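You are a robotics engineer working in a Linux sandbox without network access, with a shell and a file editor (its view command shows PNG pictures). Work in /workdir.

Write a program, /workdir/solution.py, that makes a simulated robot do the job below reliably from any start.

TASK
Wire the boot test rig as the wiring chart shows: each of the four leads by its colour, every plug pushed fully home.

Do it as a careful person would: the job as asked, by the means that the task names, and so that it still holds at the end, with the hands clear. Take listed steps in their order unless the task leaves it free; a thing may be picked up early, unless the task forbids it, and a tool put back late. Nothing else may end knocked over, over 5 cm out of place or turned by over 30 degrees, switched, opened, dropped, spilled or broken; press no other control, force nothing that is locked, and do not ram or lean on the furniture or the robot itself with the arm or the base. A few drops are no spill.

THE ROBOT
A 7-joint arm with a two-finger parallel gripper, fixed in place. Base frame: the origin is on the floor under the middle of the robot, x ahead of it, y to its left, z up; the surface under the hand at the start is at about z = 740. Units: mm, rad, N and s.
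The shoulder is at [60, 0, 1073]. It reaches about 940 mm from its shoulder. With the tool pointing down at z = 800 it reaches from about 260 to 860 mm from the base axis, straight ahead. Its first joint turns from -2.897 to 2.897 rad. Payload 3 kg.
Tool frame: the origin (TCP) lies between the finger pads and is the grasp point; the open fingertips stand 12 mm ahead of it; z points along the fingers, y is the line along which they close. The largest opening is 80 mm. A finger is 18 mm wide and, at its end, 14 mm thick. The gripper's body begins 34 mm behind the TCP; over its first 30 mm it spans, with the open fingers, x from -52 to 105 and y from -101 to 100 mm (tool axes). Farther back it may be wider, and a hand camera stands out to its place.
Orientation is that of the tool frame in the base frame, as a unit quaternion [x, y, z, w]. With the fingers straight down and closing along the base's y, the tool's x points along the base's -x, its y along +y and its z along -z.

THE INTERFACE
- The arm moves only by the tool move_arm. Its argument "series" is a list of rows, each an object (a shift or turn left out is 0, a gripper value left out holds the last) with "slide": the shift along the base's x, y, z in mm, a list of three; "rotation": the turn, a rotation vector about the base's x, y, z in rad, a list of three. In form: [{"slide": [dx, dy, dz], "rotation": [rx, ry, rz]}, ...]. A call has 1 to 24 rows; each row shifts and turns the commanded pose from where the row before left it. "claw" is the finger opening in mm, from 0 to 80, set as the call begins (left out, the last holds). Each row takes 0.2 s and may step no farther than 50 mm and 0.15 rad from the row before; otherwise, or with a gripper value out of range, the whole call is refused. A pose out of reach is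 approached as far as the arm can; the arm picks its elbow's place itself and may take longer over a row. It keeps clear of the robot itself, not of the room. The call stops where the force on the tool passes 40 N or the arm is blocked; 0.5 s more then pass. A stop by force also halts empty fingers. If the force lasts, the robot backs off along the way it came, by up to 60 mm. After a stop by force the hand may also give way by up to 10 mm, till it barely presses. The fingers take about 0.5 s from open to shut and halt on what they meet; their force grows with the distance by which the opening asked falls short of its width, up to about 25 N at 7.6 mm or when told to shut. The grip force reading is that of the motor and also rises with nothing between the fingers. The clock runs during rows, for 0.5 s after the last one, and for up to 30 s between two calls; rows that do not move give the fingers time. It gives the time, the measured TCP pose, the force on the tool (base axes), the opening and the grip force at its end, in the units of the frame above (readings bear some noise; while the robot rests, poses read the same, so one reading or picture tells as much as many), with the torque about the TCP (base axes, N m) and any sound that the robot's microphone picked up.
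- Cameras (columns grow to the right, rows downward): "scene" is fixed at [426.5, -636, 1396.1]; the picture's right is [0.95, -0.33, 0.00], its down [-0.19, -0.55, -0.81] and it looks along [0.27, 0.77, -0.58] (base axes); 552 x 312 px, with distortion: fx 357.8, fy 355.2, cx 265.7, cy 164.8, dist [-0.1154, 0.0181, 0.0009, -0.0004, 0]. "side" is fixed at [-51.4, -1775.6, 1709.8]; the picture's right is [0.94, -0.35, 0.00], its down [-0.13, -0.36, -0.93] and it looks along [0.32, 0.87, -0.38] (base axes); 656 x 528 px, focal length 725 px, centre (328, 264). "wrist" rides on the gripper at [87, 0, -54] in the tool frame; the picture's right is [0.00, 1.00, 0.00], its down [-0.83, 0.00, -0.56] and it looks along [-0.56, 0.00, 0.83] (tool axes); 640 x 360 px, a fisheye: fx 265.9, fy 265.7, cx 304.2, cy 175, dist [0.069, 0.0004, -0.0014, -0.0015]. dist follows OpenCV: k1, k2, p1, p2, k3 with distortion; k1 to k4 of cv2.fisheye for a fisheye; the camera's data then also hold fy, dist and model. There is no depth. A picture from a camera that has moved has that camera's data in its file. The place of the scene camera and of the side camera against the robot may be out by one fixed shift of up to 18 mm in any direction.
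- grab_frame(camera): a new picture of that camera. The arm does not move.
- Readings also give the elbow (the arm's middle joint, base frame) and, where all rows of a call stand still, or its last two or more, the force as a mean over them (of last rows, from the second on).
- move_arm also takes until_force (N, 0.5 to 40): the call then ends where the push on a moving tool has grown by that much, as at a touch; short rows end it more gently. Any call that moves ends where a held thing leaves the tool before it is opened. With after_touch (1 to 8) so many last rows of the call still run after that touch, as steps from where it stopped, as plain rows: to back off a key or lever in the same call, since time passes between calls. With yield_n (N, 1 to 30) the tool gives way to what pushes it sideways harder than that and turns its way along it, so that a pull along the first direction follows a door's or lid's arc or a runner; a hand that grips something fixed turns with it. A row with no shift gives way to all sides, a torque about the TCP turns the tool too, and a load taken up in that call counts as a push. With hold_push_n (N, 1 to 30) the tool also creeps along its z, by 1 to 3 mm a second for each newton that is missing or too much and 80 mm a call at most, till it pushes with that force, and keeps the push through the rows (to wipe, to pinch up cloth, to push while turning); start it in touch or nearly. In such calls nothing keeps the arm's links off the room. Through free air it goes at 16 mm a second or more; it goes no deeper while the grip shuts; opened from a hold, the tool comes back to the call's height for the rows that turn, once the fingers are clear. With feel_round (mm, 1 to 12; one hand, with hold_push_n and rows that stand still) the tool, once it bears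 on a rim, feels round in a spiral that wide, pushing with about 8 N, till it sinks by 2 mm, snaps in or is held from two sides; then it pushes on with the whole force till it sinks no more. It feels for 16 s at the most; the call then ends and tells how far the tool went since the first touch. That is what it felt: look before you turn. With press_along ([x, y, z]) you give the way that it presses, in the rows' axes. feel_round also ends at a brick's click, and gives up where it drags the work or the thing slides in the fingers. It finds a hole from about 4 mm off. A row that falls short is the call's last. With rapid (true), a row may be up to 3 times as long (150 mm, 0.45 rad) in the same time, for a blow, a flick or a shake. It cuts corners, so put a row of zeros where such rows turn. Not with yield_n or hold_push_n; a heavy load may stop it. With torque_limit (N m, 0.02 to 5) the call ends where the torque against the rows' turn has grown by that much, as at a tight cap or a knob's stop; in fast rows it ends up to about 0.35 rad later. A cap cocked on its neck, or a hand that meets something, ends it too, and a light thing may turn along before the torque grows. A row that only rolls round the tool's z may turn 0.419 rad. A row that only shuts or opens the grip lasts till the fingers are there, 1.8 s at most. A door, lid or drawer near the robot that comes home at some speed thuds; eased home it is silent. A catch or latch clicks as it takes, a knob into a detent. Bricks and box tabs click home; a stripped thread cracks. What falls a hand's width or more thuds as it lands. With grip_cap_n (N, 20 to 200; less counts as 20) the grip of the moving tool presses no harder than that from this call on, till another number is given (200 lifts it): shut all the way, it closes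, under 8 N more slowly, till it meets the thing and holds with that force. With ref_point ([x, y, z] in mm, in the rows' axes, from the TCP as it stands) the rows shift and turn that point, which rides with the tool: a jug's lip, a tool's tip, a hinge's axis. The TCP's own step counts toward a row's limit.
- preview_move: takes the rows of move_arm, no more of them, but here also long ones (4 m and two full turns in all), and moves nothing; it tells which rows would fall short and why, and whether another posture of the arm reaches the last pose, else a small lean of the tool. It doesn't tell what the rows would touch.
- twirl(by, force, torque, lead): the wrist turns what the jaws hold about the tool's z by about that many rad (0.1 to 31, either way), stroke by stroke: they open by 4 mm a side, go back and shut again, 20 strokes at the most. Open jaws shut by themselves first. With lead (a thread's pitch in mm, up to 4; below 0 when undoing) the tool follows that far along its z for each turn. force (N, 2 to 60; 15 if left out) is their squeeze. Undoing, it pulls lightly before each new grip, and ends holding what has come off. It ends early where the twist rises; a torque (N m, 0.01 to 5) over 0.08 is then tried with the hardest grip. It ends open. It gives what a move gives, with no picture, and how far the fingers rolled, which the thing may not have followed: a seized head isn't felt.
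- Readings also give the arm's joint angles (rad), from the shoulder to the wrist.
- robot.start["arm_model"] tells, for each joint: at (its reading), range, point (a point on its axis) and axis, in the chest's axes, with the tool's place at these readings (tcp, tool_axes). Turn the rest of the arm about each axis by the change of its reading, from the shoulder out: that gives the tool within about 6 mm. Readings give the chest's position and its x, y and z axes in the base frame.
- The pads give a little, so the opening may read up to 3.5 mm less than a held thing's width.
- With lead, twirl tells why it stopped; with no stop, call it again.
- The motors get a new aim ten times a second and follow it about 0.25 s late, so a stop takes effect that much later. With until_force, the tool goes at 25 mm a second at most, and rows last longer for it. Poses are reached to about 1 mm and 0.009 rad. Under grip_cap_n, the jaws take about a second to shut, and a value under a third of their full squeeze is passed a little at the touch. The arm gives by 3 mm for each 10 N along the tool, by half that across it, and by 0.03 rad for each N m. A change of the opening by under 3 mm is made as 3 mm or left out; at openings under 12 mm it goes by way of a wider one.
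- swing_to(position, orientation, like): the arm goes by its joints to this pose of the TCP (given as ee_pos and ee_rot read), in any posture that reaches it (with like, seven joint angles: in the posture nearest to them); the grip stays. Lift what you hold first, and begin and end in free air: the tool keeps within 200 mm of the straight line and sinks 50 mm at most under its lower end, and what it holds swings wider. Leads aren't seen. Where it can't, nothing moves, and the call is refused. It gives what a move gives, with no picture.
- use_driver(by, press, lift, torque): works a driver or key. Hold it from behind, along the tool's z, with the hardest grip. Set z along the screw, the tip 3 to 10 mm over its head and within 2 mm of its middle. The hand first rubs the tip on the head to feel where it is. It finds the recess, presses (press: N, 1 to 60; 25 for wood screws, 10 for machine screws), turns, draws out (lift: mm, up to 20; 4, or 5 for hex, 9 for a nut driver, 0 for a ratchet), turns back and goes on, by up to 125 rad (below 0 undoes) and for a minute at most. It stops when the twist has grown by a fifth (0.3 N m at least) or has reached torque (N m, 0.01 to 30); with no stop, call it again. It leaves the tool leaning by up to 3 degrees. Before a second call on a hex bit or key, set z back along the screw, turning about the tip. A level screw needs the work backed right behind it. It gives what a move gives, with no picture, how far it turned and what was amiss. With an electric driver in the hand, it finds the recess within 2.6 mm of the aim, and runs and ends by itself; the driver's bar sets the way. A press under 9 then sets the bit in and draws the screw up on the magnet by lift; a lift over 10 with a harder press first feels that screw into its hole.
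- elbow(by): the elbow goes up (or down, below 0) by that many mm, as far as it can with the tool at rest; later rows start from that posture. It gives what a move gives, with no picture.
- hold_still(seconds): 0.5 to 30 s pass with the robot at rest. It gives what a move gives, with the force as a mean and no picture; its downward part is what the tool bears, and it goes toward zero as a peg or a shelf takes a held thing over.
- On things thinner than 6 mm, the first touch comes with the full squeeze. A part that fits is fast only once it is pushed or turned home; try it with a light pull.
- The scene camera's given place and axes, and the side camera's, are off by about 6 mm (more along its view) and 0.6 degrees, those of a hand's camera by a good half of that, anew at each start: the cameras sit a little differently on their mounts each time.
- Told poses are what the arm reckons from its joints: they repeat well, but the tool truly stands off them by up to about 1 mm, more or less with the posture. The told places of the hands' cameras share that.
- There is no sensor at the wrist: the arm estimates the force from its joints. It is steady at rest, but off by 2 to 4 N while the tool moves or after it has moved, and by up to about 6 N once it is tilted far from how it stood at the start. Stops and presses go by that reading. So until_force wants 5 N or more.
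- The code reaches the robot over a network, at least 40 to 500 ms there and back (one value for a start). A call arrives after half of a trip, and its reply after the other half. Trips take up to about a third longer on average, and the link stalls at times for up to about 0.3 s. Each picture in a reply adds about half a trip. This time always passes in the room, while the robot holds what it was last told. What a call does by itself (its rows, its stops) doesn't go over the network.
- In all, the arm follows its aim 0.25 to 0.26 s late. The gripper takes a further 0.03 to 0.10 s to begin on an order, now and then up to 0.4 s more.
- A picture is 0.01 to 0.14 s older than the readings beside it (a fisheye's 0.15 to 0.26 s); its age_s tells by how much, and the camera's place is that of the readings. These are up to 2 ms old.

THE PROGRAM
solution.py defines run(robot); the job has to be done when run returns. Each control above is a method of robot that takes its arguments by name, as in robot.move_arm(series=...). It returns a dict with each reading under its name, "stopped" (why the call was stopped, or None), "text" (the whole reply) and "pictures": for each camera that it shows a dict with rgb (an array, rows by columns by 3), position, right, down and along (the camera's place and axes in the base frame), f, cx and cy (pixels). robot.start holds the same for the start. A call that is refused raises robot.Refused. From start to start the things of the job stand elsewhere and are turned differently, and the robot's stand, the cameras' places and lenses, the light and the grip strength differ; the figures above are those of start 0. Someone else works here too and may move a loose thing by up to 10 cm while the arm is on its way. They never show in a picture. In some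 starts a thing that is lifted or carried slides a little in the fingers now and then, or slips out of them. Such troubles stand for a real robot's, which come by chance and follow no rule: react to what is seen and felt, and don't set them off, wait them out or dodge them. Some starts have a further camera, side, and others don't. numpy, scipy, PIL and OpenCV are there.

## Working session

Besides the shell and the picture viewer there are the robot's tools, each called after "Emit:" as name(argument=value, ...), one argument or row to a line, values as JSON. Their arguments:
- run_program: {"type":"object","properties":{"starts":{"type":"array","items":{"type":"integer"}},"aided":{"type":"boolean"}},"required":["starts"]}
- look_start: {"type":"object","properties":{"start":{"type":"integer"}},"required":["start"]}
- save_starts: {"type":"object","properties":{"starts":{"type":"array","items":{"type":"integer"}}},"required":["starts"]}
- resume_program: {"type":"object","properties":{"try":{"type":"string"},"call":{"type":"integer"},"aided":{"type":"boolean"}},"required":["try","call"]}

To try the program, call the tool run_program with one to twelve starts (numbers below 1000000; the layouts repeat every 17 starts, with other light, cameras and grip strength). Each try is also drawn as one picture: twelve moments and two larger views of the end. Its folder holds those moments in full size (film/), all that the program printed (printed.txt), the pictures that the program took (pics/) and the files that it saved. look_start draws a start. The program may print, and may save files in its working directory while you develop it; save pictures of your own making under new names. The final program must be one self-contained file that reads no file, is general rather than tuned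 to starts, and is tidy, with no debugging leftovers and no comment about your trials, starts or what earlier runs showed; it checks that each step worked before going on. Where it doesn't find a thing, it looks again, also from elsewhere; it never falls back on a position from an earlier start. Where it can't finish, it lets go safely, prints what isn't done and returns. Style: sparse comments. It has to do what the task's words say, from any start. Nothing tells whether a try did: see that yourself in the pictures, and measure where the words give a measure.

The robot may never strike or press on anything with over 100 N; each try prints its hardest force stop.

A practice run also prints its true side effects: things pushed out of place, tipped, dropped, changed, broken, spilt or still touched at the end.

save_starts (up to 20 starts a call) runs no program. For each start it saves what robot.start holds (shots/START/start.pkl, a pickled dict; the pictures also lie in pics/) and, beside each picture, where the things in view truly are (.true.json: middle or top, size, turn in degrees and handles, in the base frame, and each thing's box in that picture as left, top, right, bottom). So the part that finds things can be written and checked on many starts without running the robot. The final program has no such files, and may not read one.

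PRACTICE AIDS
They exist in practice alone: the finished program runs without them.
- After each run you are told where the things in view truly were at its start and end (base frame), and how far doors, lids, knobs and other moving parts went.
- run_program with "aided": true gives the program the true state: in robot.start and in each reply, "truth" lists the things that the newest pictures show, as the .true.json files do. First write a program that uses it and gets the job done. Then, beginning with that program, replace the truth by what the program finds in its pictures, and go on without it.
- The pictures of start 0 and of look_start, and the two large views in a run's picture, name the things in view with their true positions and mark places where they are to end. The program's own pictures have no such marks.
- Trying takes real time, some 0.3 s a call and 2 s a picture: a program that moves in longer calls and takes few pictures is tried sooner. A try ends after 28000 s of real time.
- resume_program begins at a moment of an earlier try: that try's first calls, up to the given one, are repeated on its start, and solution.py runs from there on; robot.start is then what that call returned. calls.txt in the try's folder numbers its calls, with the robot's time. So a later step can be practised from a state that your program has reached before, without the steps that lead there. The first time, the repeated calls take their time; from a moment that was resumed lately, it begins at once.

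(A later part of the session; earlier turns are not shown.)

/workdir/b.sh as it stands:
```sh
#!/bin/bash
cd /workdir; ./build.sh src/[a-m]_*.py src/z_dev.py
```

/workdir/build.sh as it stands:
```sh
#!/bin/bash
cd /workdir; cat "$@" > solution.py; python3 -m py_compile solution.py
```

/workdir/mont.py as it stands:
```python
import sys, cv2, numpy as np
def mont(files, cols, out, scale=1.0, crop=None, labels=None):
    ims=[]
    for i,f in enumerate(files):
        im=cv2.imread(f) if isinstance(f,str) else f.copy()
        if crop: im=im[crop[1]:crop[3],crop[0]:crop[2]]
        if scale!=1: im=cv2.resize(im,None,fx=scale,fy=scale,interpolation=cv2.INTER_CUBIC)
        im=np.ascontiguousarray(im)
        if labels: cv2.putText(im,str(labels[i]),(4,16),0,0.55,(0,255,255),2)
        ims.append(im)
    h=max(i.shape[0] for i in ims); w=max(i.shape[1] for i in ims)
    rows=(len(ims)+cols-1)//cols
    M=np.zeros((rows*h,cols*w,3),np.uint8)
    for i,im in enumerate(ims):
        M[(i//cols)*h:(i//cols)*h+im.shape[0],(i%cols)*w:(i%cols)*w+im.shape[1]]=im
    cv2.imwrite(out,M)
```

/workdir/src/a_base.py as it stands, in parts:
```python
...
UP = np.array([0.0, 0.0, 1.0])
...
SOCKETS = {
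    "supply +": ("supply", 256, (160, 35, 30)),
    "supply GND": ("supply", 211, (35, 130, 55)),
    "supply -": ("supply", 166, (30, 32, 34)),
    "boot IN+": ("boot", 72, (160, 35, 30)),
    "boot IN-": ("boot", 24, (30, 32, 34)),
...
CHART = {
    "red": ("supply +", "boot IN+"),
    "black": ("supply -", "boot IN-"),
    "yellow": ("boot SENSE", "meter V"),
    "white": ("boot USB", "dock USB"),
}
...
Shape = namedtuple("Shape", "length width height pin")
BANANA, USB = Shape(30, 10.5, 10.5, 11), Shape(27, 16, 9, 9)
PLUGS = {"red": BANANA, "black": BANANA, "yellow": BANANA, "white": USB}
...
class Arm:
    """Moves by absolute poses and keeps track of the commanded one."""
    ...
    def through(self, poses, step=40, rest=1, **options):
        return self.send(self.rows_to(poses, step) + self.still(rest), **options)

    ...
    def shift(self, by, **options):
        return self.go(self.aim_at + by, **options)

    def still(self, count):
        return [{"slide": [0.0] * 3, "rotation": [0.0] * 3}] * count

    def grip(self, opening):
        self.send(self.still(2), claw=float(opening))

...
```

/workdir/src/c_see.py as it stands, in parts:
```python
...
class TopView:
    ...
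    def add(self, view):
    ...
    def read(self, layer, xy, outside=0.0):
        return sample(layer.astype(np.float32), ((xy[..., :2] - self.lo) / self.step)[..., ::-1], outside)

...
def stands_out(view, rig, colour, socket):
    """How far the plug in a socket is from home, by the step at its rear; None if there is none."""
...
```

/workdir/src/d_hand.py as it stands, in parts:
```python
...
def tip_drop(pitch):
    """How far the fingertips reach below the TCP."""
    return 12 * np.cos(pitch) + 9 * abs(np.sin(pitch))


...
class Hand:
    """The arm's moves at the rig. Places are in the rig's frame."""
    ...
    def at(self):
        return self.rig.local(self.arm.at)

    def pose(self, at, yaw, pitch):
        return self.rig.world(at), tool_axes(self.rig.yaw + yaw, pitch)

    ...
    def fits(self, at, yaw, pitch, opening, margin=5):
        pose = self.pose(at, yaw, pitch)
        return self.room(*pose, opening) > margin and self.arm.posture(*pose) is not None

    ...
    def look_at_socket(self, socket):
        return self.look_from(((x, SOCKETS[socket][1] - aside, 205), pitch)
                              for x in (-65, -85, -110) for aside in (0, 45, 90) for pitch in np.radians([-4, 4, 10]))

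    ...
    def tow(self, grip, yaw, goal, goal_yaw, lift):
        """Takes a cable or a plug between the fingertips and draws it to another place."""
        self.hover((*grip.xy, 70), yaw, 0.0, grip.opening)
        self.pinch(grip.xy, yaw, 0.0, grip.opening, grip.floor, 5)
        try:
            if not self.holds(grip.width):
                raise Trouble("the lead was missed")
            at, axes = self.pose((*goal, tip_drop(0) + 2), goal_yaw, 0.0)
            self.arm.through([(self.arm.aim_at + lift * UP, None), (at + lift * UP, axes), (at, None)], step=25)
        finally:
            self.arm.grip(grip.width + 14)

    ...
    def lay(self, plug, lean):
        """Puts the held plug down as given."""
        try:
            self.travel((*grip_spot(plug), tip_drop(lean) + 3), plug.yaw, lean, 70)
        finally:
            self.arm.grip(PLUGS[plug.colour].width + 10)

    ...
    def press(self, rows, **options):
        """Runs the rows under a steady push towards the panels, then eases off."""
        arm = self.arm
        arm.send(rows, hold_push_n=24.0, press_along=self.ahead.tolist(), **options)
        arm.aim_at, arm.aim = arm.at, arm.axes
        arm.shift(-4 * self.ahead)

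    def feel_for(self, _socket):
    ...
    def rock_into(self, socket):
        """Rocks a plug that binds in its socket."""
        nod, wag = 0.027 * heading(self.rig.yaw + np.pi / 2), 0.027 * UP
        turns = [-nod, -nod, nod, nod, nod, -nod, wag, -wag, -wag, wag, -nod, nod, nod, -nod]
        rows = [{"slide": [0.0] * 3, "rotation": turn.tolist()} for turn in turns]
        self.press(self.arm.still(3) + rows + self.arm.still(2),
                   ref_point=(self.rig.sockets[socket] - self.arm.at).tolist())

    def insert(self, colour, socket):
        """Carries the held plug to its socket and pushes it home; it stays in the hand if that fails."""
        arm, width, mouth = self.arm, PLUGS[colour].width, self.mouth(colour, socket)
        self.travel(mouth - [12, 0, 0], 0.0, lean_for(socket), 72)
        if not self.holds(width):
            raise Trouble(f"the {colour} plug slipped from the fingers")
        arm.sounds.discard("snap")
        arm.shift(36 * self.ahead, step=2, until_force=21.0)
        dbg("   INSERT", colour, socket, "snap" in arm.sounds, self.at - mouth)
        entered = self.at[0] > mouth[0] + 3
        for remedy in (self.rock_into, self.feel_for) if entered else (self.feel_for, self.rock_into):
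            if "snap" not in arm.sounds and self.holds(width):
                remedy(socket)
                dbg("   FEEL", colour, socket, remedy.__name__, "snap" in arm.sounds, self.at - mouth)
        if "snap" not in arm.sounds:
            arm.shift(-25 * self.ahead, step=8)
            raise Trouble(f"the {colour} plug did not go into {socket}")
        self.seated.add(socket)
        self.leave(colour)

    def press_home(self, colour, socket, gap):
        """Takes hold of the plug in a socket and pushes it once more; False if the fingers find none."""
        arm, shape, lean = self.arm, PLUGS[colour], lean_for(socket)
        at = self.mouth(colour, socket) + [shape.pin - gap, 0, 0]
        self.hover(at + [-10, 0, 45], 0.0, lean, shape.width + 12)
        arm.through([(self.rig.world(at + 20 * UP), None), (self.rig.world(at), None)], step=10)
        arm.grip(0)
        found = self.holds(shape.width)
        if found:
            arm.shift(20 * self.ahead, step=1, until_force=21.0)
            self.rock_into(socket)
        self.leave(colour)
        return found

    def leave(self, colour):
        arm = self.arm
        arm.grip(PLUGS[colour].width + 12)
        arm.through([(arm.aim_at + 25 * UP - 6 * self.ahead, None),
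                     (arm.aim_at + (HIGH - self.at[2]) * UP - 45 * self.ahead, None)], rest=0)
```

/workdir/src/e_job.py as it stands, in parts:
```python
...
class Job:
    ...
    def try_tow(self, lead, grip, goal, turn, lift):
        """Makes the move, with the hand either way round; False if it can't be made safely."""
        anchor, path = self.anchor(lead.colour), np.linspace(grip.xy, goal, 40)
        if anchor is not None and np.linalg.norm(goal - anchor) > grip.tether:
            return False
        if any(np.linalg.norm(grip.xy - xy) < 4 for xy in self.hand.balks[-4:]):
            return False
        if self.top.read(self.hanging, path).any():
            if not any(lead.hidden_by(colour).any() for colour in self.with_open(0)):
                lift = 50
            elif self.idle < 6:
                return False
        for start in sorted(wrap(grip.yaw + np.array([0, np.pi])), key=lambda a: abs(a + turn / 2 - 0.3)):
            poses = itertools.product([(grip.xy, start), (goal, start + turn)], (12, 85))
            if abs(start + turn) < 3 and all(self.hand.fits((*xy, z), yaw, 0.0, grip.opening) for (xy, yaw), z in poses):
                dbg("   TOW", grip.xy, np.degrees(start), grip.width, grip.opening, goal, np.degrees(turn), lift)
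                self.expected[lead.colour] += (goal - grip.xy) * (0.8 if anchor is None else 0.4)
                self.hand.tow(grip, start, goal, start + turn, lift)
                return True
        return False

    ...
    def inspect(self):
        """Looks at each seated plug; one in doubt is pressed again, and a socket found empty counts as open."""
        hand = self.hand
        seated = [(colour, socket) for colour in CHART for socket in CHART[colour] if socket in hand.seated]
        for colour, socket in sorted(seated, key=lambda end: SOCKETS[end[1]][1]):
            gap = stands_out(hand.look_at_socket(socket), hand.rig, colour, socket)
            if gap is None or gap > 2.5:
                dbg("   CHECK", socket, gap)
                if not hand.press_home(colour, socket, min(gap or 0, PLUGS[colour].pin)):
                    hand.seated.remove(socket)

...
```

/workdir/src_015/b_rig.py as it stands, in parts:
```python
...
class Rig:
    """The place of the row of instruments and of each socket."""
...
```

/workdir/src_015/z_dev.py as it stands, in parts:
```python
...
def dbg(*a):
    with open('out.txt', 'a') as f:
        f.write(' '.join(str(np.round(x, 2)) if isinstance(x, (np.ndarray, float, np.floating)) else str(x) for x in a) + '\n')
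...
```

```bash
cd /workdir && python3 - <<'E'
def sub(path, old, new):
    s=open(path).read(); assert s.count(old)==1,(old,s.count(old)); open(path,'w').write(s.replace(old,new))
D='src/d_hand.py'; J='src/e_job.py'
sub(D,'''        """Runs the rows under a steady push towards the panels, then eases off."""''','''        """Runs the rows under a steady push towards the panels."""''')
sub(D,'''        arm.shift(-4 * self.ahead)
''','')
sub(D,'''        """Rocks a plug that binds in its socket."""''','''        """Rocks a plug that binds in its socket, leaning only away from the instrument."""''')
sub(D,'''        turns = [-nod, -nod, nod, nod, nod, -nod, wag, -wag, -wag, wag, -nod, nod, nod, -nod]
''','''        turns = [-nod, -nod, wag, -wag, -wag, wag, nod, nod] * 2
''')
sub(D,'''            arm.shift(-25 * self.ahead, step=8)
''','''            arm.shift(-36 * self.ahead, step=8)
''')
sub(D,'''        self.seated.add(socket)
        self.leave(colour)
''','''        self.seated.add(socket)
        self.press(arm.still(4))
        dbg("   HOME", self.at - mouth, arm.reading["wrist_force"])
        self.leave(colour)
''')
sub(D,'''            arm.shift(20 * self.ahead, step=1, until_force=21.0)
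            self.rock_into(socket)
''','''            self.rock_into(socket)
            self.press(arm.still(4))
''')
sub(D,'''    def leave(self, colour):
        arm = self.arm
''','''    def leave(self, colour):
        """Lets go of a plug while it is still being pushed, so that it is never pulled, and backs away."""
        arm = self.arm
''')
sub(D,'''(arm.aim_at + 25 * UP - 6 * self.ahead, None)''','''(arm.aim_at + 25 * UP - 18 * self.ahead, None)''')
sub(D,'''self.at[2]) * UP - 45 * self.ahead, None)''','''self.at[2]) * UP - 55 * self.ahead, None)''')
sub(D,'''self.pose((*goal, tip_drop(0) + 2), goal_yaw, 0.0)''','''self.pose((*goal, tip_drop(0) + 5), goal_yaw, 0.0)''')
sub(D,'''            self.arm.through([(self.arm.aim_at + lift * UP, None), (at + lift * UP, axes), (at, None)], step=25)
''','''            self.arm.through([(self.arm.aim_at + lift * UP, None), (at + max(lift - 3, 0) * UP, axes), (at, None)],
                             step=25)
''')
sub(D,'''tip_drop(lean) + 3), plug.yaw''','''tip_drop(lean) + 5), plug.yaw''')
sub(J,'''            if gap is None or gap > 2.5:''','''            if gap is None or gap > 0.7:''')
sub(J,'''            if abs(start + turn) < 3 and all(self.hand.fits((*xy, z), yaw, 0.0, grip.opening) for (xy, yaw), z in poses):
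''','''            fits = (self.hand.fits((*xy, z), yaw, 0.0, grip.opening) for (xy, yaw), z in poses)
            if abs(start + turn) < 3 and all(fits):
''')
sub('src/a_base.py','Shape(27, 16, 9, 9)','Shape(27.5, 16, 9, 9)')
E
cat > src/x_jam.py <<'E'
def run(robot):
    arm = Arm(robot)
    best = min(((abs(y + SOCKETS[s][1] - arm.at[1]) + abs(x - 48 - arm.at[0]), x, y, s, c) for x, y in ((730,155),(730,205),(730,255),(780,155)) for c in CHART for s in CHART[c]))
    _, x, y, socket, colour = best
    hand = Hand(arm, Rig((x, y, 742), 0.0))
    hand.travel = lambda *a: None
    dbg(str(best))
    hand.insert(colour, socket)
    dbg(stands_out(hand.look_at_socket(socket), hand.rig, colour, socket))
    dbg(hand.press_home(colour, socket, 0.5))
E
./build.sh src/[a-d]_*.py src/x_jam.py src/z_dev.py; grep ' 221.9 s' runs/024_start1020/calls.txt; grep -B2 'INSERT red supply + False' runs/024_start8167/out.txt | cut -c1-40; grep ' 14[0-3]\.. s' runs/024_start8167/calls.txt
```

```text
121 221.9 s move_arm
      move t 141.0 [681.9, 511.9, 795.8]
      move t 144.9 [701.9, 511.5, 795.8]
   INSERT red supply + False [ 8.16 -0.0
76 141.0 s move_arm
```

Emit:
resume_program(
  try="015_start14",
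  call=241,
)

```text
start 14: the program ran to its end; ended at 493 s after 15 calls; force stops 1, the hardest at 40 N; side effects: none; picture: runs/025_start14/film.png
truly, at the start (base frame, mm): red lead middle [588.0, 240.0, 744.0]; red plug middle [685.0, 304.0, 747.0], turned -91.0 degrees; red plug middle [684.0, 174.0, 747.0], turned -91.0 degrees; black lead middle [537.0, 376.0, 744.0]; black plug middle [608.0, 459.0, 747.0], turned -71.0 degrees; black plug middle [643.0, 354.0, 747.0], turned -71.0 degrees; yellow lead middle [501.0, -109.0, 743.0]; yellow plug middle [625.0, -104.0, 747.0], turned -125.0 degrees; yellow plug middle [538.0, -227.0, 747.0], turned -125.0 degrees; white lead middle [521.0, 178.0, 744.0]; white plug middle [647.0, 244.0, 747.0], turned -106.0 degrees; white plug middle [590.0, 53.0, 746.0], turned -107.0 degrees
truly, at the end (base frame, mm): red lead middle [628.0, 319.0, 767.0]; red plug middle [717.0, 410.0, 784.0], turned -90.0 degrees; red plug middle [717.0, 227.0, 784.0], turned -90.0 degrees; black lead middle [627.0, 250.0, 769.0]; black plug middle [717.0, 320.0, 784.0], turned -91.0 degrees; black plug middle [717.0, 179.0, 784.0], turned -90.0 degrees; yellow lead middle [626.0, 32.0, 766.0]; yellow plug middle [717.0, 131.0, 784.0], turned -90.0 degrees; yellow plug middle [717.0, -67.0, 784.0], turned -90.0 degrees; white lead middle [628.0, -50.0, 762.0]; white plug middle [715.0, 83.0, 784.0], turned -90.0 degrees; white plug middle [715.0, -185.0, 784.0], turned -90.0 degrees
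```

Emit:
resume_program(
  try="015_start7",
  call=117,
)

```text
start 7: the program ran to its end; ended at 237 s after 15 calls; force stops 0; side effects: none; picture: runs/026_start7/film.png
truly, at the start (base frame, mm): red lead middle [572.0, 326.0, 745.0]; red plug middle [673.0, 383.0, 747.0], turned -93.0 degrees; red plug middle [663.0, 254.0, 747.0], turned -95.0 degrees; black lead middle [505.0, 529.0, 744.0]; black plug middle [611.0, 555.0, 747.0], turned -107.0 degrees; black plug middle [579.0, 449.0, 747.0], turned -107.0 degrees; yellow lead middle [582.0, -2.0, 744.0]; yellow plug middle [706.0, -2.0, 747.0], turned -127.0 degrees; yellow plug middle [615.0, -121.0, 747.0], turned -127.0 degrees; white lead middle [580.0, 210.0, 744.0]; white plug middle [672.0, 320.0, 746.0], turned -84.0 degrees; white plug middle [692.0, 121.0, 746.0], turned -84.0 degrees
truly, at the end (base frame, mm): red lead middle [628.0, 419.0, 768.0]; red plug middle [717.0, 510.0, 784.0], turned -90.0 degrees; red plug middle [717.0, 327.0, 784.0], turned -90.0 degrees; black lead middle [587.0, 331.0, 758.0]; black plug middle [584.0, 471.0, 747.0], turned -23.0 degrees; black plug middle [717.0, 279.0, 783.0], turned -90.0 degrees; yellow lead middle [407.0, 86.0, 744.0]; yellow plug middle [526.0, 74.0, 748.0], turned -127.0 degrees; yellow plug middle [454.0, -14.0, 745.0], turned -118.0 degrees; white lead middle [454.0, 223.0, 743.0]; white plug middle [570.0, 352.0, 746.0], turned -67.0 degrees; white plug middle [532.0, 122.0, 747.0], turned -86.0 degrees
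```

```bash
cd /workdir && cat runs/025_*/out.txt runs/026_*/out.txt | sed -e "s/'ref_point'[^}]*//" -e 's/ q \[.*//' | cut -c1-170
```

```text
(np.float64(1.8999999999999773), 730, 155, 'meter V', 'yellow')
      move t 468.1 [702.3, -66.8, 793.5] [ 0. 21. -0.] F [-5.2, 2.1, 2.2] w 9.9 30.4 False {'until_force': 21.0} ['stopped in row 15: the force on the tool changed by as 
   INSERT yellow meter V False [ 8.3   0.2  -0.68]
      move t 471.1 [706.4, -66.9, 793.4] [ 0. 23.  0.] F [-7.3, 3.9, 3.8] w 9.9 30.2 False {'hold_push_n': 24.0, } ['heard: snap', 'stopped in row 12: the force on the to
   FEEL yellow meter V rock_into True [12.4   0.1  -0.78]
      move t 472.5 [706.5, -66.9, 793.3] [-0. 23.  0.] F [-23.6, 3.4, 6.5] w 9.9 29.9 True {'hold_push_n': 24.0} []
   HOME [12.5   0.1  -0.88] [-23.6, 3.4, 6.5]
      move t 474.1 [706.5, -66.8, 793.3] [ 0. 23.  0.] F [-2.3, 1.6, 3.3] w 22.9 0.1 True {'claw': 22.5} []
      move t 475.5 [657.6, -67.6, 925.3] [-0. 23.  0.] F [-1.3, -0.7, -0.9] w 22.9 0.1 False {} []
      swing t 477.5 [760.9, -67.2, 926.7] True
      look 0
   GAP meter V 8.5 4.85 0.0
None
      swing t 479.2 [694.5, -67.4, 926.4] True
      move t 482.8 [704.5, -66.5, 794.2] [-0. 21.  0.] F [-1.8, -0.1, 2.7] w 22.9 0.1 True {} []
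      move t 484.0 [704.4, -66.6, 794.1] [-0. 21.  0.] F [-2.6, -0.2, 2.7] w 9.8 29.9 True {'claw': 0.0} []
      move t 488.8 [704.8, -67.0, 793.9] [ 0. 21. -0.] F [-24.0, 0.3, 5.3] w 9.8 29.7 True {'hold_push_n': 24.0, } []
      move t 490.2 [704.8, -67.0, 793.9] [ 0. 21. -0.] F [-24.2, 0.2, 5.3] w 9.8 29.7 True {'hold_push_n': 24.0} []
      move t 491.9 [704.8, -67.0, 793.8] [ 0. 21. -0.] F [-0.7, -0.7, 3.8] w 22.7 0.1 True {'claw': 22.5} []
      move t 493.3 [655.8, -67.1, 927.0] [ 0. 21.  0.] F [-1.7, 1.2, 0.5] w 22.7 0.2 False {} []
True
real 36.97 cpu 0.77
(np.float64(1.1999999999999318), 730, 255, 'boot IN-', 'black')
      move t 208.8 [701.0, 280.2, 792.9] [-0. 12. -0.] F [-2.4, -1.4, 0.0] w 9.5 38.2 False {'until_force': 21.0} ['stopped in row 14: the force on the tool changed by as
   INSERT black boot IN- False [ 7.    1.2  -0.46]
      move t 213.6 [705.9, 280.1, 793.0] [-0. 11. -0.] F [-25.5, -5.1, 5.7] w 9.5 38.1 True {'hold_push_n': 24.0, } ['heard: snap']
   FEEL black boot IN- rock_into True [11.9   1.1  -0.36]
      move t 215.0 [705.9, 280.0, 792.9] [-0. 12.  0.] F [-21.7, -3.9, 4.6] w 9.5 38.1 True {'hold_push_n': 24.0} []
   HOME [11.9   1.   -0.46] [-21.7, -3.9, 4.6]
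      move t 217.0 [705.8, 280.0, 793.0] [-0. 11.  0.] F [0.0, 0.3, -0.1] w 22.4 0.0 True {'claw': 22.5} []
      move t 218.4 [657.8, 280.1, 926.1] [-0. 12. -0.] F [-0.6, 1.2, -1.0] w 22.4 0.0 False {} []
      swing t 220.2 [755.0, 279.3, 927.5] True
      look 0
   GAP boot IN- -1.5 8.47 5.41
-1.5
      swing t 222.3 [694.9, 279.0, 927.6] True
      move t 225.9 [703.6, 279.1, 792.8] [ 0. 12.  0.] F [1.0, 0.2, -0.2] w 22.4 0.2 True {} []
      move t 227.1 [703.5, 279.6, 792.9] [ 0. 12.  0.] F [1.0, 1.9, -0.2] w 9.5 38.0 True {'claw': 0.0} []
      move t 231.9 [704.8, 280.0, 792.6] [ 0. 11. -0.] F [-22.3, -1.4, 4.9] w 9.5 38.6 True {'hold_push_n': 24.0, } []
      move t 233.3 [704.9, 280.0, 792.7] [ 0. 11. -0.] F [-24.4, -1.4, 4.7] w 9.5 38.2 True {'hold_push_n': 24.0} []
      move t 235.1 [704.8, 279.9, 792.7] [ 0. 11. -0.] F [0.1, 0.5, 0.3] w 22.4 0.1 True {'claw': 22.5} []
      move t 236.5 [657.4, 278.6, 927.2] [ 0. 12. -0.] F [0.2, -0.4, -1.6] w 22.4 0.2 False {} []
True
real 45.17 cpu 0.76
```

```bash
cd /workdir && ./b.sh && rm -rf src_027 && cp -r src src_027 && python3 -c "
print([(s,s%17) for s in [13272,14293,15314,16335,17356,340017,451234,562448,673651,784866,896079,907301]])"
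```

```text
[(13272, 12), (14293, 13), (15314, 14), (16335, 15), (17356, 16), (340017, 0), (451234, 3), (562448, 3), (673651, 9), (784866, 10), (896079, 9), (907301, 11)]
```

Emit:
run_program(
  starts=[13272,14293,15314,16335,17356,340017,451234,562448,673651,784866,896079,907301],
)

```text
start 13272: the program ran to its end; ended at 525 s after 260 calls; force stops 0; side effects: none; picture: runs/027_start13272/film.png
truly, at the start (base frame, mm): red lead middle [596.0, 364.0, 745.0]; red plug middle [693.0, 428.0, 747.0], turned -90.0 degrees; red plug middle [691.0, 299.0, 747.0], turned -90.0 degrees; black lead middle [609.0, 402.0, 744.0]; black plug middle [680.0, 483.0, 747.0], turned -71.0 degrees; black plug middle [715.0, 378.0, 747.0], turned -74.0 degrees; yellow lead middle [586.0, -103.0, 744.0]; yellow plug middle [674.0, -16.0, 747.0], turned -83.0 degrees; yellow plug middle [694.0, -165.0, 747.0], turned -83.0 degrees; white lead middle [576.0, 167.0, 744.0]; white plug middle [698.0, 241.0, 746.0], turned -103.0 degrees; white plug middle [651.0, 46.0, 746.0], turned -103.0 degrees
truly, at the end (base frame, mm): red lead middle [629.0, 419.0, 767.0]; red plug middle [717.0, 510.0, 784.0], turned -90.0 degrees; red plug middle [717.0, 327.0, 784.0], turned -90.0 degrees; black lead middle [627.0, 350.0, 768.0]; black plug middle [717.0, 420.0, 783.0], turned -91.0 degrees; black plug middle [717.0, 279.0, 784.0], turned -90.0 degrees; yellow lead middle [626.0, 132.0, 766.0]; yellow plug middle [717.0, 231.0, 784.0], turned -90.0 degrees; yellow plug middle [717.0, 33.0, 784.0], turned -90.0 degrees; white lead middle [628.0, 49.0, 762.0]; white plug middle [715.0, 183.0, 784.0], turned -90.0 degrees; white plug middle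 [715.0, -85.0, 783.0], turned -90.0 degrees; heat tape roll middle [965.0, 720.0, 750.0], turned -90.0 degrees
All four leads are wired.

start 14293: the program ran to its end; ended at 447 s after 259 calls; force stops 0; side effects: none; picture: runs/027_start14293/film.png
truly, at the start (base frame, mm): red lead middle [639.0, 185.0, 744.0]; red plug middle [734.0, 252.0, 747.0], turned -88.0 degrees; red plug middle [737.0, 122.0, 747.0], turned -88.0 degrees; black lead middle [519.0, 321.0, 743.0]; black plug middle [602.0, 391.0, 747.0], turned -80.0 degrees; black plug middle [621.0, 283.0, 747.0], turned -80.0 degrees; yellow lead middle [586.0, -175.0, 744.0]; yellow plug middle [675.0, -87.0, 747.0], turned -82.0 degrees; yellow plug middle [694.0, -236.0, 747.0], turned -82.0 degrees; white lead middle [540.0, 136.0, 744.0]; white plug middle [644.0, 238.0, 747.0], turned -87.0 degrees; white plug middle [639.0, 33.0, 746.0], turned -91.0 degrees
truly, at the end (base frame, mm): red lead middle [678.0, 319.0, 768.0]; red plug middle [767.0, 410.0, 784.0], turned -90.0 degrees; red plug middle [767.0, 227.0, 784.0], turned -90.0 degrees; black lead middle [677.0, 250.0, 769.0]; black plug middle [767.0, 320.0, 784.0], turned -91.0 degrees; black plug middle [767.0, 179.0, 784.0], turned -90.0 degrees; yellow lead middle [676.0, 32.0, 766.0]; yellow plug middle [767.0, 131.0, 784.0], turned -90.0 degrees; yellow plug middle [767.0, -67.0, 784.0], turned -90.0 degrees; white lead middle [678.0, -51.0, 763.0]; white plug middle [765.0, 83.0, 784.0], turned -90.0 degrees; white plug middle [765.0, -185.0, 784.0], turned -90.0 degrees; heat tape roll middle [1015.0, 620.0, 750.0], turned -90.0 degrees
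All four leads are wired.

start 15314: the program ran to its end; ended at 436 s after 258 calls; force stops 0; side effects: none; picture: runs/027_start15314/film.png
truly, at the start (base frame, mm): red lead middle [588.0, 240.0, 744.0]; red plug middle [685.0, 304.0, 747.0], turned -91.0 degrees; red plug middle [684.0, 174.0, 747.0], turned -91.0 degrees; black lead middle [537.0, 376.0, 744.0]; black plug middle [608.0, 459.0, 747.0], turned -71.0 degrees; black plug middle [643.0, 354.0, 747.0], turned -71.0 degrees; yellow lead middle [501.0, -109.0, 743.0]; yellow plug middle [625.0, -104.0, 747.0], turned -125.0 degrees; yellow plug middle [538.0, -227.0, 747.0], turned -125.0 degrees; white lead middle [521.0, 178.0, 744.0]; white plug middle [647.0, 244.0, 747.0], turned -106.0 degrees; white plug middle [590.0, 53.0, 746.0], turned -107.0 degrees
truly, at the end (base frame, mm): red lead middle [628.0, 320.0, 768.0]; red plug middle [717.0, 410.0, 784.0], turned -91.0 degrees; red plug middle [717.0, 227.0, 784.0], turned -90.0 degrees; black lead middle [627.0, 250.0, 769.0]; black plug middle [717.0, 320.0, 784.0], turned -91.0 degrees; black plug middle [717.0, 179.0, 784.0], turned -90.0 degrees; yellow lead middle [626.0, 32.0, 766.0]; yellow plug middle [717.0, 131.0, 784.0], turned -90.0 degrees; yellow plug middle [717.0, -67.0, 784.0], turned -90.0 degrees; white lead middle [628.0, -50.0, 763.0]; white plug middle [715.0, 83.0, 784.0], turned -90.0 degrees; white plug middle [715.0, -185.0, 784.0], turned -90.0 degrees; heat tape roll middle [965.0, 620.0, 750.0], turned -90.0 degrees
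All four leads are wired.

start 16335: the program ran to its end; ended at 551 s after 283 calls; force stops 0; side effects: none; picture: runs/027_start16335/film.png
truly, at the start (base frame, mm): red lead middle [591.0, 230.0, 744.0]; red plug middle [686.0, 296.0, 747.0], turned -89.0 degrees; red plug middle [688.0, 166.0, 747.0], turned -89.0 degrees; black lead middle [552.0, 462.0, 744.0]; black plug middle [619.0, 548.0, 747.0], turned -68.0 degrees; black plug middle [659.0, 446.0, 747.0], turned -68.0 degrees; yellow lead middle [625.0, -180.0, 744.0]; yellow plug middle [665.0, -63.0, 747.0], turned -56.0 degrees; yellow plug middle [749.0, -187.0, 747.0], turned -56.0 degrees; white lead middle [511.0, 259.0, 743.0]; white plug middle [620.0, 350.0, 746.0], turned -94.0 degrees; white plug middle [604.0, 151.0, 746.0], turned -94.0 degrees
truly, at the end (base frame, mm): red lead middle [629.0, 419.0, 767.0]; red plug middle [717.0, 510.0, 784.0], turned -90.0 degrees; red plug middle [717.0, 327.0, 784.0], turned -90.0 degrees; black lead middle [627.0, 350.0, 769.0]; black plug middle [717.0, 420.0, 784.0], turned -91.0 degrees; black plug middle [717.0, 279.0, 784.0], turned -90.0 degrees; yellow lead middle [626.0, 132.0, 766.0]; yellow plug middle [717.0, 231.0, 784.0], turned -90.0 degrees; yellow plug middle [717.0, 33.0, 784.0], turned -90.0 degrees; white lead middle [628.0, 49.0, 762.0]; white plug middle [715.0, 183.0, 784.0], turned -90.0 degrees; white plug middle [715.0, -85.0, 784.0], turned -90.0 degrees; heat tape roll middle [965.0, 720.0, 750.0], turned -90.0 degrees
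All four leads are wired.

start 17356: the program ran to its end; ended at 560 s after 268 calls; force stops 0; side effects: none; picture: runs/027_start17356/film.png
truly, at the start (base frame, mm): red lead middle [520.0, 308.0, 745.0]; red plug middle [595.0, 395.0, 747.0], turned -75.0 degrees; red plug middle [631.0, 270.0, 747.0], turned -74.0 degrees; black lead middle [533.0, 467.0, 744.0]; black plug middle [584.0, 563.0, 747.0], turned -59.0 degrees; black plug middle [642.0, 469.0, 747.0], turned -59.0 degrees; yellow lead middle [562.0, -21.0, 744.0]; yellow plug middle [666.0, 47.0, 747.0], turned -94.0 degrees; yellow plug middle [656.0, -103.0, 747.0], turned -94.0 degrees; white lead middle [522.0, 236.0, 744.0]; white plug middle [625.0, 340.0, 746.0], turned -84.0 degrees; white plug middle [628.0, 141.0, 746.0], turned -90.0 degrees
truly, at the end (base frame, mm): red lead middle [628.0, 419.0, 768.0]; red plug middle [717.0, 510.0, 784.0], turned -90.0 degrees; red plug middle [717.0, 327.0, 784.0], turned -90.0 degrees; black lead middle [627.0, 350.0, 770.0]; black plug middle [717.0, 420.0, 784.0], turned -91.0 degrees; black plug middle [717.0, 279.0, 784.0], turned -90.0 degrees; yellow lead middle [626.0, 132.0, 767.0]; yellow plug middle [717.0, 231.0, 784.0], turned -90.0 degrees; yellow plug middle [717.0, 33.0, 784.0], turned -90.0 degrees; white lead middle [628.0, 48.0, 765.0]; white plug middle [715.0, 183.0, 784.0], turned -90.0 degrees; white plug middle [715.0, -85.0, 784.0], turned -90.0 degrees; heat tape roll middle [965.0, 720.0, 750.0], turned -90.0 degrees
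All four leads are wired.

start 340017: the program ran to its end; ended at 640 s after 368 calls; force stops 0; side effects: none; picture: runs/027_start340017/film.png
truly, at the start (base frame, mm): red lead middle [618.0, 177.0, 744.0]; red plug middle [727.0, 216.0, 747.0], turned -104.0 degrees; red plug middle [695.0, 90.0, 747.0], turned -104.0 degrees; black lead middle [644.0, 306.0, 744.0]; black plug middle [720.0, 383.0, 747.0], turned -75.0 degrees; black plug middle [748.0, 277.0, 747.0], turned -75.0 degrees; yellow lead middle [708.0, -152.0, 744.0]; yellow plug middle [765.0, -249.0, 747.0], turned -119.0 degrees; white lead middle [570.0, 2.0, 744.0]; white plug middle [619.0, 135.0, 747.0], turned -65.0 degrees; white plug middle [705.0, -45.0, 746.0], turned -65.0 degrees
truly, at the end (base frame, mm): red lead middle [678.0, 319.0, 769.0]; red plug middle [767.0, 410.0, 784.0], turned -91.0 degrees; red plug middle [767.0, 227.0, 784.0], turned -90.0 degrees; black lead middle [678.0, 250.0, 767.0]; black plug middle [767.0, 320.0, 784.0], turned -90.0 degrees; black plug middle [767.0, 179.0, 784.0], turned -90.0 degrees; yellow lead middle [678.0, 18.0, 763.0]; yellow plug middle [767.0, 131.0, 784.0], turned -90.0 degrees; yellow plug middle [767.0, -67.0, 784.0], turned -90.0 degrees; white lead middle [676.0, -51.0, 766.0]; white plug middle [765.0, 83.0, 784.0], turned -90.0 degrees; white plug middle [765.0, -185.0, 784.0], turned -90.0 degrees; heat tape roll middle [1015.0, 620.0, 750.0], turned -90.0 degrees
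All four leads are wired.

start 451234: the program ran to its end; ended at 652 s after 398 calls; force stops 0; side effects: none; picture: runs/027_start451234/film.png
truly, at the start (base frame, mm): red lead middle [560.0, 259.0, 746.0]; red plug middle [644.0, 337.0, 747.0], turned -81.0 degrees; red plug middle [667.0, 205.0, 747.0], turned -88.0 degrees; black lead middle [599.0, 508.0, 744.0]; black plug middle [681.0, 579.0, 746.0], turned -80.0 degrees; black plug middle [701.0, 470.0, 747.0], turned -80.0 degrees; yellow lead middle [576.0, -190.0, 744.0]; yellow plug middle [672.0, -112.0, 747.0], turned -88.0 degrees; yellow plug middle [677.0, -262.0, 747.0], turned -88.0 degrees; white lead middle [501.0, 228.0, 743.0]; white plug middle [625.0, 296.0, 746.0], turned -106.0 degrees; white plug middle [572.0, 103.0, 746.0], turned -105.0 degrees
truly, at the end (base frame, mm): red lead middle [628.0, 369.0, 768.0]; red plug middle [717.0, 460.0, 784.0], turned -90.0 degrees; red plug middle [717.0, 277.0, 784.0], turned -90.0 degrees; black lead middle [627.0, 300.0, 769.0]; black plug middle [717.0, 370.0, 784.0], turned -90.0 degrees; black plug middle [717.0, 229.0, 784.0], turned -90.0 degrees; yellow lead middle [626.0, 82.0, 766.0]; yellow plug middle [717.0, 181.0, 784.0], turned -90.0 degrees; yellow plug middle [717.0, -17.0, 784.0], turned -90.0 degrees; white lead middle [628.0, -1.0, 764.0]; white plug middle [715.0, 133.0, 784.0], turned -90.0 degrees; white plug middle [715.0, -135.0, 784.0], turned -90.0 degrees; heat tape roll middle [965.0, 670.0, 750.0], turned -90.0 degrees
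Trying again: no plug of the black lead is seen.
All four leads are wired.

start 562448: the program ran to its end; ended at 598 s after 272 calls; force stops 0; side effects: none; picture: runs/027_start562448/film.png
truly, at the start (base frame, mm): red lead middle [560.0, 259.0, 746.0]; red plug middle [644.0, 337.0, 747.0], turned -81.0 degrees; red plug middle [667.0, 205.0, 747.0], turned -88.0 degrees; black lead middle [599.0, 508.0, 744.0]; black plug middle [681.0, 579.0, 746.0], turned -80.0 degrees; black plug middle [701.0, 470.0, 747.0], turned -80.0 degrees; yellow lead middle [576.0, -190.0, 744.0]; yellow plug middle [672.0, -112.0, 747.0], turned -88.0 degrees; yellow plug middle [677.0, -262.0, 747.0], turned -88.0 degrees; white lead middle [501.0, 228.0, 743.0]; white plug middle [625.0, 296.0, 746.0], turned -106.0 degrees; white plug middle [572.0, 103.0, 746.0], turned -105.0 degrees
truly, at the end (base frame, mm): red lead middle [629.0, 369.0, 768.0]; red plug middle [717.0, 460.0, 784.0], turned -90.0 degrees; red plug middle [717.0, 277.0, 784.0], turned -90.0 degrees; black lead middle [627.0, 300.0, 769.0]; black plug middle [717.0, 370.0, 783.0], turned -91.0 degrees; black plug middle [717.0, 229.0, 784.0], turned -90.0 degrees; yellow lead middle [626.0, 82.0, 766.0]; yellow plug middle [717.0, 181.0, 784.0], turned -90.0 degrees; yellow plug middle [717.0, -17.0, 784.0], turned -90.0 degrees; white lead middle [628.0, -1.0, 763.0]; white plug middle [715.0, 133.0, 784.0], turned -90.0 degrees; white plug middle [715.0, -135.0, 784.0], turned -90.0 degrees; heat tape roll middle [965.0, 670.0, 750.0], turned -90.0 degrees
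All four leads are wired.

start 673651: the program ran to its end; ended at 557 s after 265 calls; force stops 0; side effects: none; picture: runs/027_start673651/film.png
truly, at the start (base frame, mm): red lead middle [592.0, 199.0, 745.0]; red plug middle [670.0, 285.0, 747.0], turned -76.0 degrees; red plug middle [701.0, 159.0, 747.0], turned -76.0 degrees; black lead middle [554.0, 491.0, 744.0]; black plug middle [634.0, 565.0, 747.0], turned -77.0 degrees; black plug middle [658.0, 457.0, 747.0], turned -77.0 degrees; yellow lead middle [668.0, -203.0, 744.0]; yellow plug middle [706.0, -85.0, 747.0], turned -55.0 degrees; yellow plug middle [792.0, -208.0, 747.0], turned -55.0 degrees; white lead middle [528.0, 132.0, 744.0]; white plug middle [626.0, 235.0, 746.0], turned -88.0 degrees; white plug middle [633.0, 35.0, 746.0], turned -88.0 degrees
truly, at the end (base frame, mm): red lead middle [628.0, 419.0, 768.0]; red plug middle [717.0, 510.0, 784.0], turned -90.0 degrees; red plug middle [717.0, 327.0, 784.0], turned -90.0 degrees; black lead middle [627.0, 350.0, 770.0]; black plug middle [717.0, 420.0, 784.0], turned -90.0 degrees; black plug middle [717.0, 279.0, 784.0], turned -90.0 degrees; yellow lead middle [627.0, 127.0, 761.0]; yellow plug middle [717.0, 231.0, 784.0], turned -90.0 degrees; yellow plug middle [717.0, 33.0, 784.0], turned -90.0 degrees; white lead middle [627.0, 49.0, 768.0]; white plug middle [715.0, 183.0, 784.0], turned -90.0 degrees; white plug middle [715.0, -85.0, 784.0], turned -90.0 degrees; heat tape roll middle [965.0, 720.0, 750.0], turned -90.0 degrees
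All four leads are wired.

start 784866: the program ran to its end; ended at 544 s after 280 calls; force stops 0; side effects: none; picture: runs/027_start784866/film.png
truly, at the start (base frame, mm): red lead middle [561.0, 261.0, 744.0]; red plug middle [666.0, 291.0, 747.0], turned -110.0 degrees; red plug middle [641.0, 176.0, 747.0], turned -104.0 degrees; black lead middle [626.0, 261.0, 746.0]; black plug middle [683.0, 352.0, 748.0], turned -63.0 degrees; black plug middle [737.0, 252.0, 747.0], turned -67.0 degrees; yellow lead middle [539.0, -196.0, 743.0]; yellow plug middle [630.0, -111.0, 747.0], turned -84.0 degrees; yellow plug middle [645.0, -261.0, 747.0], turned -84.0 degrees; white lead middle [599.0, 56.0, 744.0]; white plug middle [728.0, 118.0, 746.0], turned -109.0 degrees; white plug middle [663.0, -72.0, 746.0], turned -109.0 degrees
truly, at the end (base frame, mm): red lead middle [678.0, 320.0, 767.0]; red plug middle [767.0, 410.0, 784.0], turned -90.0 degrees; red plug middle [767.0, 227.0, 783.0], turned -90.0 degrees; black lead middle [678.0, 250.0, 766.0]; black plug middle [767.0, 320.0, 784.0], turned -91.0 degrees; black plug middle [767.0, 179.0, 784.0], turned -90.0 degrees; yellow lead middle [676.0, 32.0, 767.0]; yellow plug middle [767.0, 131.0, 784.0], turned -90.0 degrees; yellow plug middle [767.0, -67.0, 784.0], turned -90.0 degrees; white lead middle [679.0, -51.0, 760.0]; white plug middle [765.0, 83.0, 783.0], turned -90.0 degrees; white plug middle [765.0, -185.0, 783.0], turned -90.0 degrees; heat tape roll middle [1015.0, 620.0, 750.0], turned -90.0 degrees
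All four leads are wired.

start 896079: the program ran to its end; ended at 488 s after 268 calls; force stops 0; side effects: none; picture: runs/027_start896079/film.png
truly, at the start (base frame, mm): red lead middle [592.0, 199.0, 745.0]; red plug middle [670.0, 285.0, 747.0], turned -76.0 degrees; red plug middle [701.0, 159.0, 747.0], turned -76.0 degrees; black lead middle [554.0, 491.0, 744.0]; black plug middle [634.0, 565.0, 747.0], turned -77.0 degrees; black plug middle [658.0, 457.0, 747.0], turned -77.0 degrees; yellow lead middle [668.0, -203.0, 744.0]; yellow plug middle [706.0, -85.0, 747.0], turned -55.0 degrees; yellow plug middle [792.0, -208.0, 747.0], turned -55.0 degrees; white lead middle [528.0, 132.0, 744.0]; white plug middle [626.0, 235.0, 746.0], turned -88.0 degrees; white plug middle [633.0, 35.0, 746.0], turned -88.0 degrees
truly, at the end (base frame, mm): red lead middle [628.0, 419.0, 768.0]; red plug middle [717.0, 510.0, 784.0], turned -90.0 degrees; red plug middle [717.0, 327.0, 784.0], turned -90.0 degrees; black lead middle [627.0, 350.0, 770.0]; black plug middle [717.0, 420.0, 784.0], turned -91.0 degrees; black plug middle [717.0, 279.0, 784.0], turned -90.0 degrees; yellow lead middle [626.0, 127.0, 764.0]; yellow plug middle [717.0, 231.0, 784.0], turned -90.0 degrees; yellow plug middle [717.0, 33.0, 784.0], turned -90.0 degrees; white lead middle [628.0, 49.0, 764.0]; white plug middle [715.0, 183.0, 784.0], turned -90.0 degrees; white plug middle [715.0, -85.0, 784.0], turned -90.0 degrees; heat tape roll middle [965.0, 720.0, 750.0], turned -90.0 degrees
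Trying again: the lead was missed.
All four leads are wired.

start 907301: the program ran to its end; ended at 496 s after 259 calls; force stops 0; side effects: none; picture: runs/027_start907301/film.png
truly, at the start (base frame, mm): red lead middle [509.0, 209.0, 745.0]; red plug middle [600.0, 281.0, 747.0], turned -86.0 degrees; red plug middle [610.0, 152.0, 748.0], turned -86.0 degrees; black lead middle [512.0, 496.0, 744.0]; black plug middle [621.0, 503.0, 747.0], turned -117.0 degrees; black plug middle [571.0, 405.0, 747.0], turned -117.0 degrees; yellow lead middle [550.0, -142.0, 744.0]; yellow plug middle [663.0, -92.0, 747.0], turned -103.0 degrees; yellow plug middle [628.0, -238.0, 747.0], turned -103.0 degrees; white lead middle [553.0, 129.0, 744.0]; white plug middle [684.0, 186.0, 746.0], turned -111.0 degrees; white plug middle [612.0, -1.0, 746.0], turned -111.0 degrees
truly, at the end (base frame, mm): red lead middle [628.0, 369.0, 768.0]; red plug middle [717.0, 460.0, 784.0], turned -90.0 degrees; red plug middle [717.0, 277.0, 784.0], turned -90.0 degrees; black lead middle [627.0, 300.0, 769.0]; black plug middle [717.0, 370.0, 784.0], turned -91.0 degrees; black plug middle [717.0, 229.0, 784.0], turned -90.0 degrees; yellow lead middle [626.0, 82.0, 766.0]; yellow plug middle [717.0, 181.0, 784.0], turned -90.0 degrees; yellow plug middle [717.0, -17.0, 784.0], turned -90.0 degrees; white lead middle [628.0, -1.0, 764.0]; white plug middle [715.0, 133.0, 784.0], turned -90.0 degrees; white plug middle [715.0, -135.0, 784.0], turned -90.0 degrees; heat tape roll middle [965.0, 670.0, 750.0], turned -90.0 degrees
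All four leads are wired.
```

```bash
cd /workdir && grep -v '^      \|touch\|HOME\|GAP' runs/027_start451234/out.txt | cut -c1-170 | head -50; echo; grep -B12 -A3 'TROUBLE' runs/027_start896079/out.txt | sed -e 's/ q \[.*//' | cut -c1-200; grep -c CHECK runs/027_*/out.txt | cut -d: -f2 | tr '\n' ' '; grep -h 'CHECK' runs/027_*/out.txt | awk '{print $NF}' | sort | uniq -c; grep -h FEEL runs/027_*/out.txt | grep -o '[a-z_]* \(True\|False\)' | sort | uniq -c
```

```text
RIG None
STATE t 47.9 0 {'r': ([(-62, 0, 1, 0.55), (-86, 133, 12, 0.42)], 368, True), 'b': ([(-51, 372, 10, 0.8), (-30, 264, 9, 0.59)], 350, True), 'y': ([(-58, -317, 2, 0.51)], 4
   TOW [-174.01  292.42] 95.76 3.8 32 [-345.58  292.42] 0.0 5
   PULL black 171.56
STATE t 75.1 0 {'r': ([(-86, 133, 10, 0.62), (-62, -2, 0, 0.58)], 368, True), 'b': ([(-222, 372, 9, 0.82), (-205, 251, 3, 0.7)], 346, True), 'y': ([(-58, -316, 3, 0.62), 
   TOW [-261.87   33.33] 68.85 3.8 32 [-361.3     8.47] 0.0 5
   PULL white 99.44
STATE t 107.1 0 {'r': ([(-86, 134, 10, 0.66), (-62, -1, 0, 0.58)], 368, True), 'b': ([(-222, 372, 10, 0.82), (-204, 252, 3, 0.62)], 346, True), 'y': ([(-58, -317, 3, 0.61
   TAKE red [-64.   -0.5] 2.01 0.9 to boot IN+
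   INSERT red boot IN+ True [12.5  -0.18 -0.32]
STATE t 132.7 1 {'r': ([(-87, 136, 3, 0.63)], 366, True)}
   TAKE red [-87.62 136.25] 2.29 0.88 to supply +
   INSERT red supply + True [12.44 -0.29 -0.31]
STATE t 164.9 2 {'b': ([(-223, 372, 9, 0.83), (-204, 251, 3, 0.68)], 348, True), 'y': ([(-58, -316, 3, 0.61), (-53, -468, 0, 0.42)], 388, True), 'w': ([(-215, -77, 6, 0.6
   TOW [-196.   -395.62] 89.97 3.8 32 [-344.08 -395.62] 0.0 5
   PULL yellow 148.08
STATE t 194.2 2 {'b': ([(-222, 372, 10, 0.83), (-204, 251, 3, 0.67)], 348, True), 'y': ([(-197, -450, 7, 0.6), (-200, -338, -5, 0.54)], 386, True), 'w': ([(-214, -77, 6, 
   TOW [-349.37    5.9 ] 71.35 3.8 32 [-389.37  -14.1 ] 0.0 5
   PULL white 40
STATE t 222.1 2 {'b': ([(-221, 372, 10, 0.82), (-204, 251, 3, 0.66)], 346, True), 'y': ([(-196, -449, 7, 0.58), (-199, -338, -5, 0.53)], 388, True), 'w': ([(-231, 67, -4,
   TAKE white [-236.69  -75.94] 11.72 0.77 to dock USB
   INSERT white dock USB True [ 9.34 -0.34 -1.  ]
STATE t 249.2 3 {'w': ([(-227, -50, 84, 0.67)], 376, True)}
   TOW [-227.31  -50.19] 84.01 16 30 [-165.  -75.] -24.01 20
   SHIFT white [-165.  -75.] 60.0
STATE t 268.1 3 {'w': ([(-164, -74, 60, 0.64)], 442, True)}
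   TAKE white [-163.62  -75.54] 58.28 0.8 to boot USB
   INSERT white boot USB True [8.99 0.35 0.02]
STATE t 297.6 4 {'b': ([(-222, 372, 10, 0.84), (-204, 251, 3, 0.67)], 348, True), 'y': ([(-196, -450, 7, 0.59), (-199, -338, -5, 0.53)], 390, True)}
   TAKE black [-205.38  251.88] 3.44 0.76 to boot IN-
   INSERT black boot IN- True [10.79 -0.07  0.59]
STATE t 348.6 5 {'b': ([(-233, 223, 102, 0.66)], 38, False)}
   TOW [-232.61  223.12] 101.72 10.5 24.5 [-150.  195.] -54.57 20
   SHIFT black [-150.  195.] 47.15
STATE t 391.6 5 {'b': ([], 122, False)}
   TROUBLE no plug of the black lead is seen
STATE t 394.5 5 {'b': ([(-149, 195, 60, 0.45)], 234, True)}
   TOW [-187.73  128.51] 58.54 3.8 32 [-203.48   98.94] 0.0 20
   SHIFT black [-165.  165.] 42.35
STATE t 436.1 5 {'b': ([], 100, False)}
   TOW [-178.79  131.82] 56.31 3.8 32 [-210.79  111.82] 0.0 5
   PULL black 40
STATE t 476.0 5 {'b': ([(-190, 143, 68, 0.64)], 36, False)}
   TOW [-189.99  143.12] 68.28 10.5 24.5 [-165.  165.] -25.93 20
   SHIFT black [-165.  165.] 42.35
STATE t 518.7 5 {'b': ([(-163, 164, 57, 0.55)], 40, False)}
   TAKE black [-162.75  165.68] 57.99 0.83 to supply -
   INSERT black supply - True [ 9.99 -0.26 -0.62]
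STATE t 547.8 6 {'y': ([(-196, -450, 7, 0.58), (-199, -338, -5, 0.53)], 390, True)}
   TAKE yellow [-200.44 -338.68] -6.56 0.87 to boot SENSE

      swing t 371.4 [608.6, 55.1, 930.7] True
      look 42
STATE t 371.4 7 {'y': ([(-70, -292, -43, 0.71)], 402, True)}
   TOW [-145.46 -217.8 ] -56.66 3.8 18 [-225.21 -151.28] 0.0 20
      swing t 375.6 [584.7, 37.2, 926.7] True
      move t 377.9 [585.4, 36.6, 812.1] [-57.  -0.   0.] F [0.0, 0.0, -0.8] w 18.3 0.0 True {'claw': 18.0} []
      move t 379.7 [585.1, 36.6, 763.2] [-57.  -0.   0.] F [-1.7, 0.0, -1.0] w 18.3 0.2 True {'claw': 18.0} []
      move t 381.8 [585.2, 36.8, 757.6] [-57.  -0.   0.] F [-1.3, -0.5, 1.6] w 18.3 0.0 False {'until_force': 6.0} ['stopped in row 7: the force on the tool changed by as much as was asked; th']
   touch 3.99 0.0 True
      move t 382.7 [585.1, 36.8, 757.9] [-57.  -0.   0.] F [-1.0, 0.2, 0.0] w 18.3 0.1 True {} []
      move t 384.0 [585.1, 36.8, 758.1] [-57.  -0.   0.] F [-0.8, 0.6, -0.3] w 0.0 24.8 True {'claw': 0.0} []
      move t 385.3 [585.1, 36.8, 758.1] [-57.  -0.   0.] F [-0.9, 0.2, -0.8] w 18.0 0.1 True {'claw': 17.8} []
   TROUBLE the lead was missed
      move t 387.0 [584.6, 36.6, 926.6] [-57.  -0.   0.] F [-0.7, 0.1, -1.2] w 18.0 0.1 True {} []
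      swing t 389.1 [625.8, 140.5, 930.6] True
      move t 391.0 [626.0, 139.8, 930.4] [  0. -12.   0.] F [0.3, 0.2, -2.0] w 80.0 0.1 True {'claw': 80.0} []
1 0 1 1 0 0 1 0 0 3 1 0       5 1.0
      3 None
      2 feel_for True
      5 rock_into True
```

```bash
cd /workdir && cat off.py | head -40; grep -n 'look \|STATE' runs/027_start451234/out.txt | awk '/STATE t 297/,/STATE t 547/' | cut -c1-40 | tr '\n' ' ' | sed 's/ \+/ /g'
```

```text
import pickle, glob, sys, time
from mont import mont
for _f in sorted(glob.glob('/workdir/src/[a-m]_*.py')):
    exec(compile(open(_f).read(), _f, 'exec'))
def load_log(d):
    if isinstance(d,int): d=glob.glob('/workdir/runs/%03d_*'%d)[0]
    return pickle.load(open(d+'/log.pkl','rb'))
def get_view(L,i,mount=None):
    e=L['views'][i]; p=dict(e['pic']); p['rgb']=cv2.imdecode(p['rgb'],1)
    v=View(p,e['at'],e['axes'],e['opening'],e['mount'] if mount is None else mount); v.index=i
    t=e['truth']; v.truth=(t['things'] if isinstance(t,dict) else t) if t else []
    return v
def get_rig(L):
    o,y,s,m=L['rig']; r=Rig(o,y); r.sockets=s; return r
def bgr(a): return np.ascontiguousarray(np.clip(a,0,255).astype(np.uint8)[:,:,::-1])
def up(a): return np.ascontiguousarray(a[::-1,::-1])
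213:STATE t 297.6 4 {'b': ([(-222, 372, 216: look 41 231: look 42 233: look 43 236: look 44 238: look 45 241: look 46 243: look 47 245: look 48 248: look 49 249:STATE t 348.6 5 {'b': ([(-233, 223, 263: look 50 265: look 51 268: look 52 270: look 53 273: look 54 275: look 55 277: look 56 280: look 57 281:STATE t 391.6 5 {'b': ([], 122, Fals 284: look 58 285:STATE t 394.5 5 {'b': ([(-149, 195, 299: look 59 301: look 60 304: look 61 306: look 62 308: look 63 311: look 64 314: look 65 316: look 66 317:STATE t 436.1 5 {'b': ([], 100, Fals 331: look 67 333: look 68 336: look 69 338: look 70 340: look 71 343: look 72 346: look 73 348: look 74 349:STATE t 476.0 5 {'b': ([(-190, 143, 363: look 75 365: look 76 368: look 77 370: look 78 372: look 79 375: look 80 378: look 81 380: look 82 381:STATE t 518.7 5 {'b': ([(-163, 164, 384: look 83 400: look 84 401:STATE t 547.8 6 {'y': ([(-196, -450, 
```

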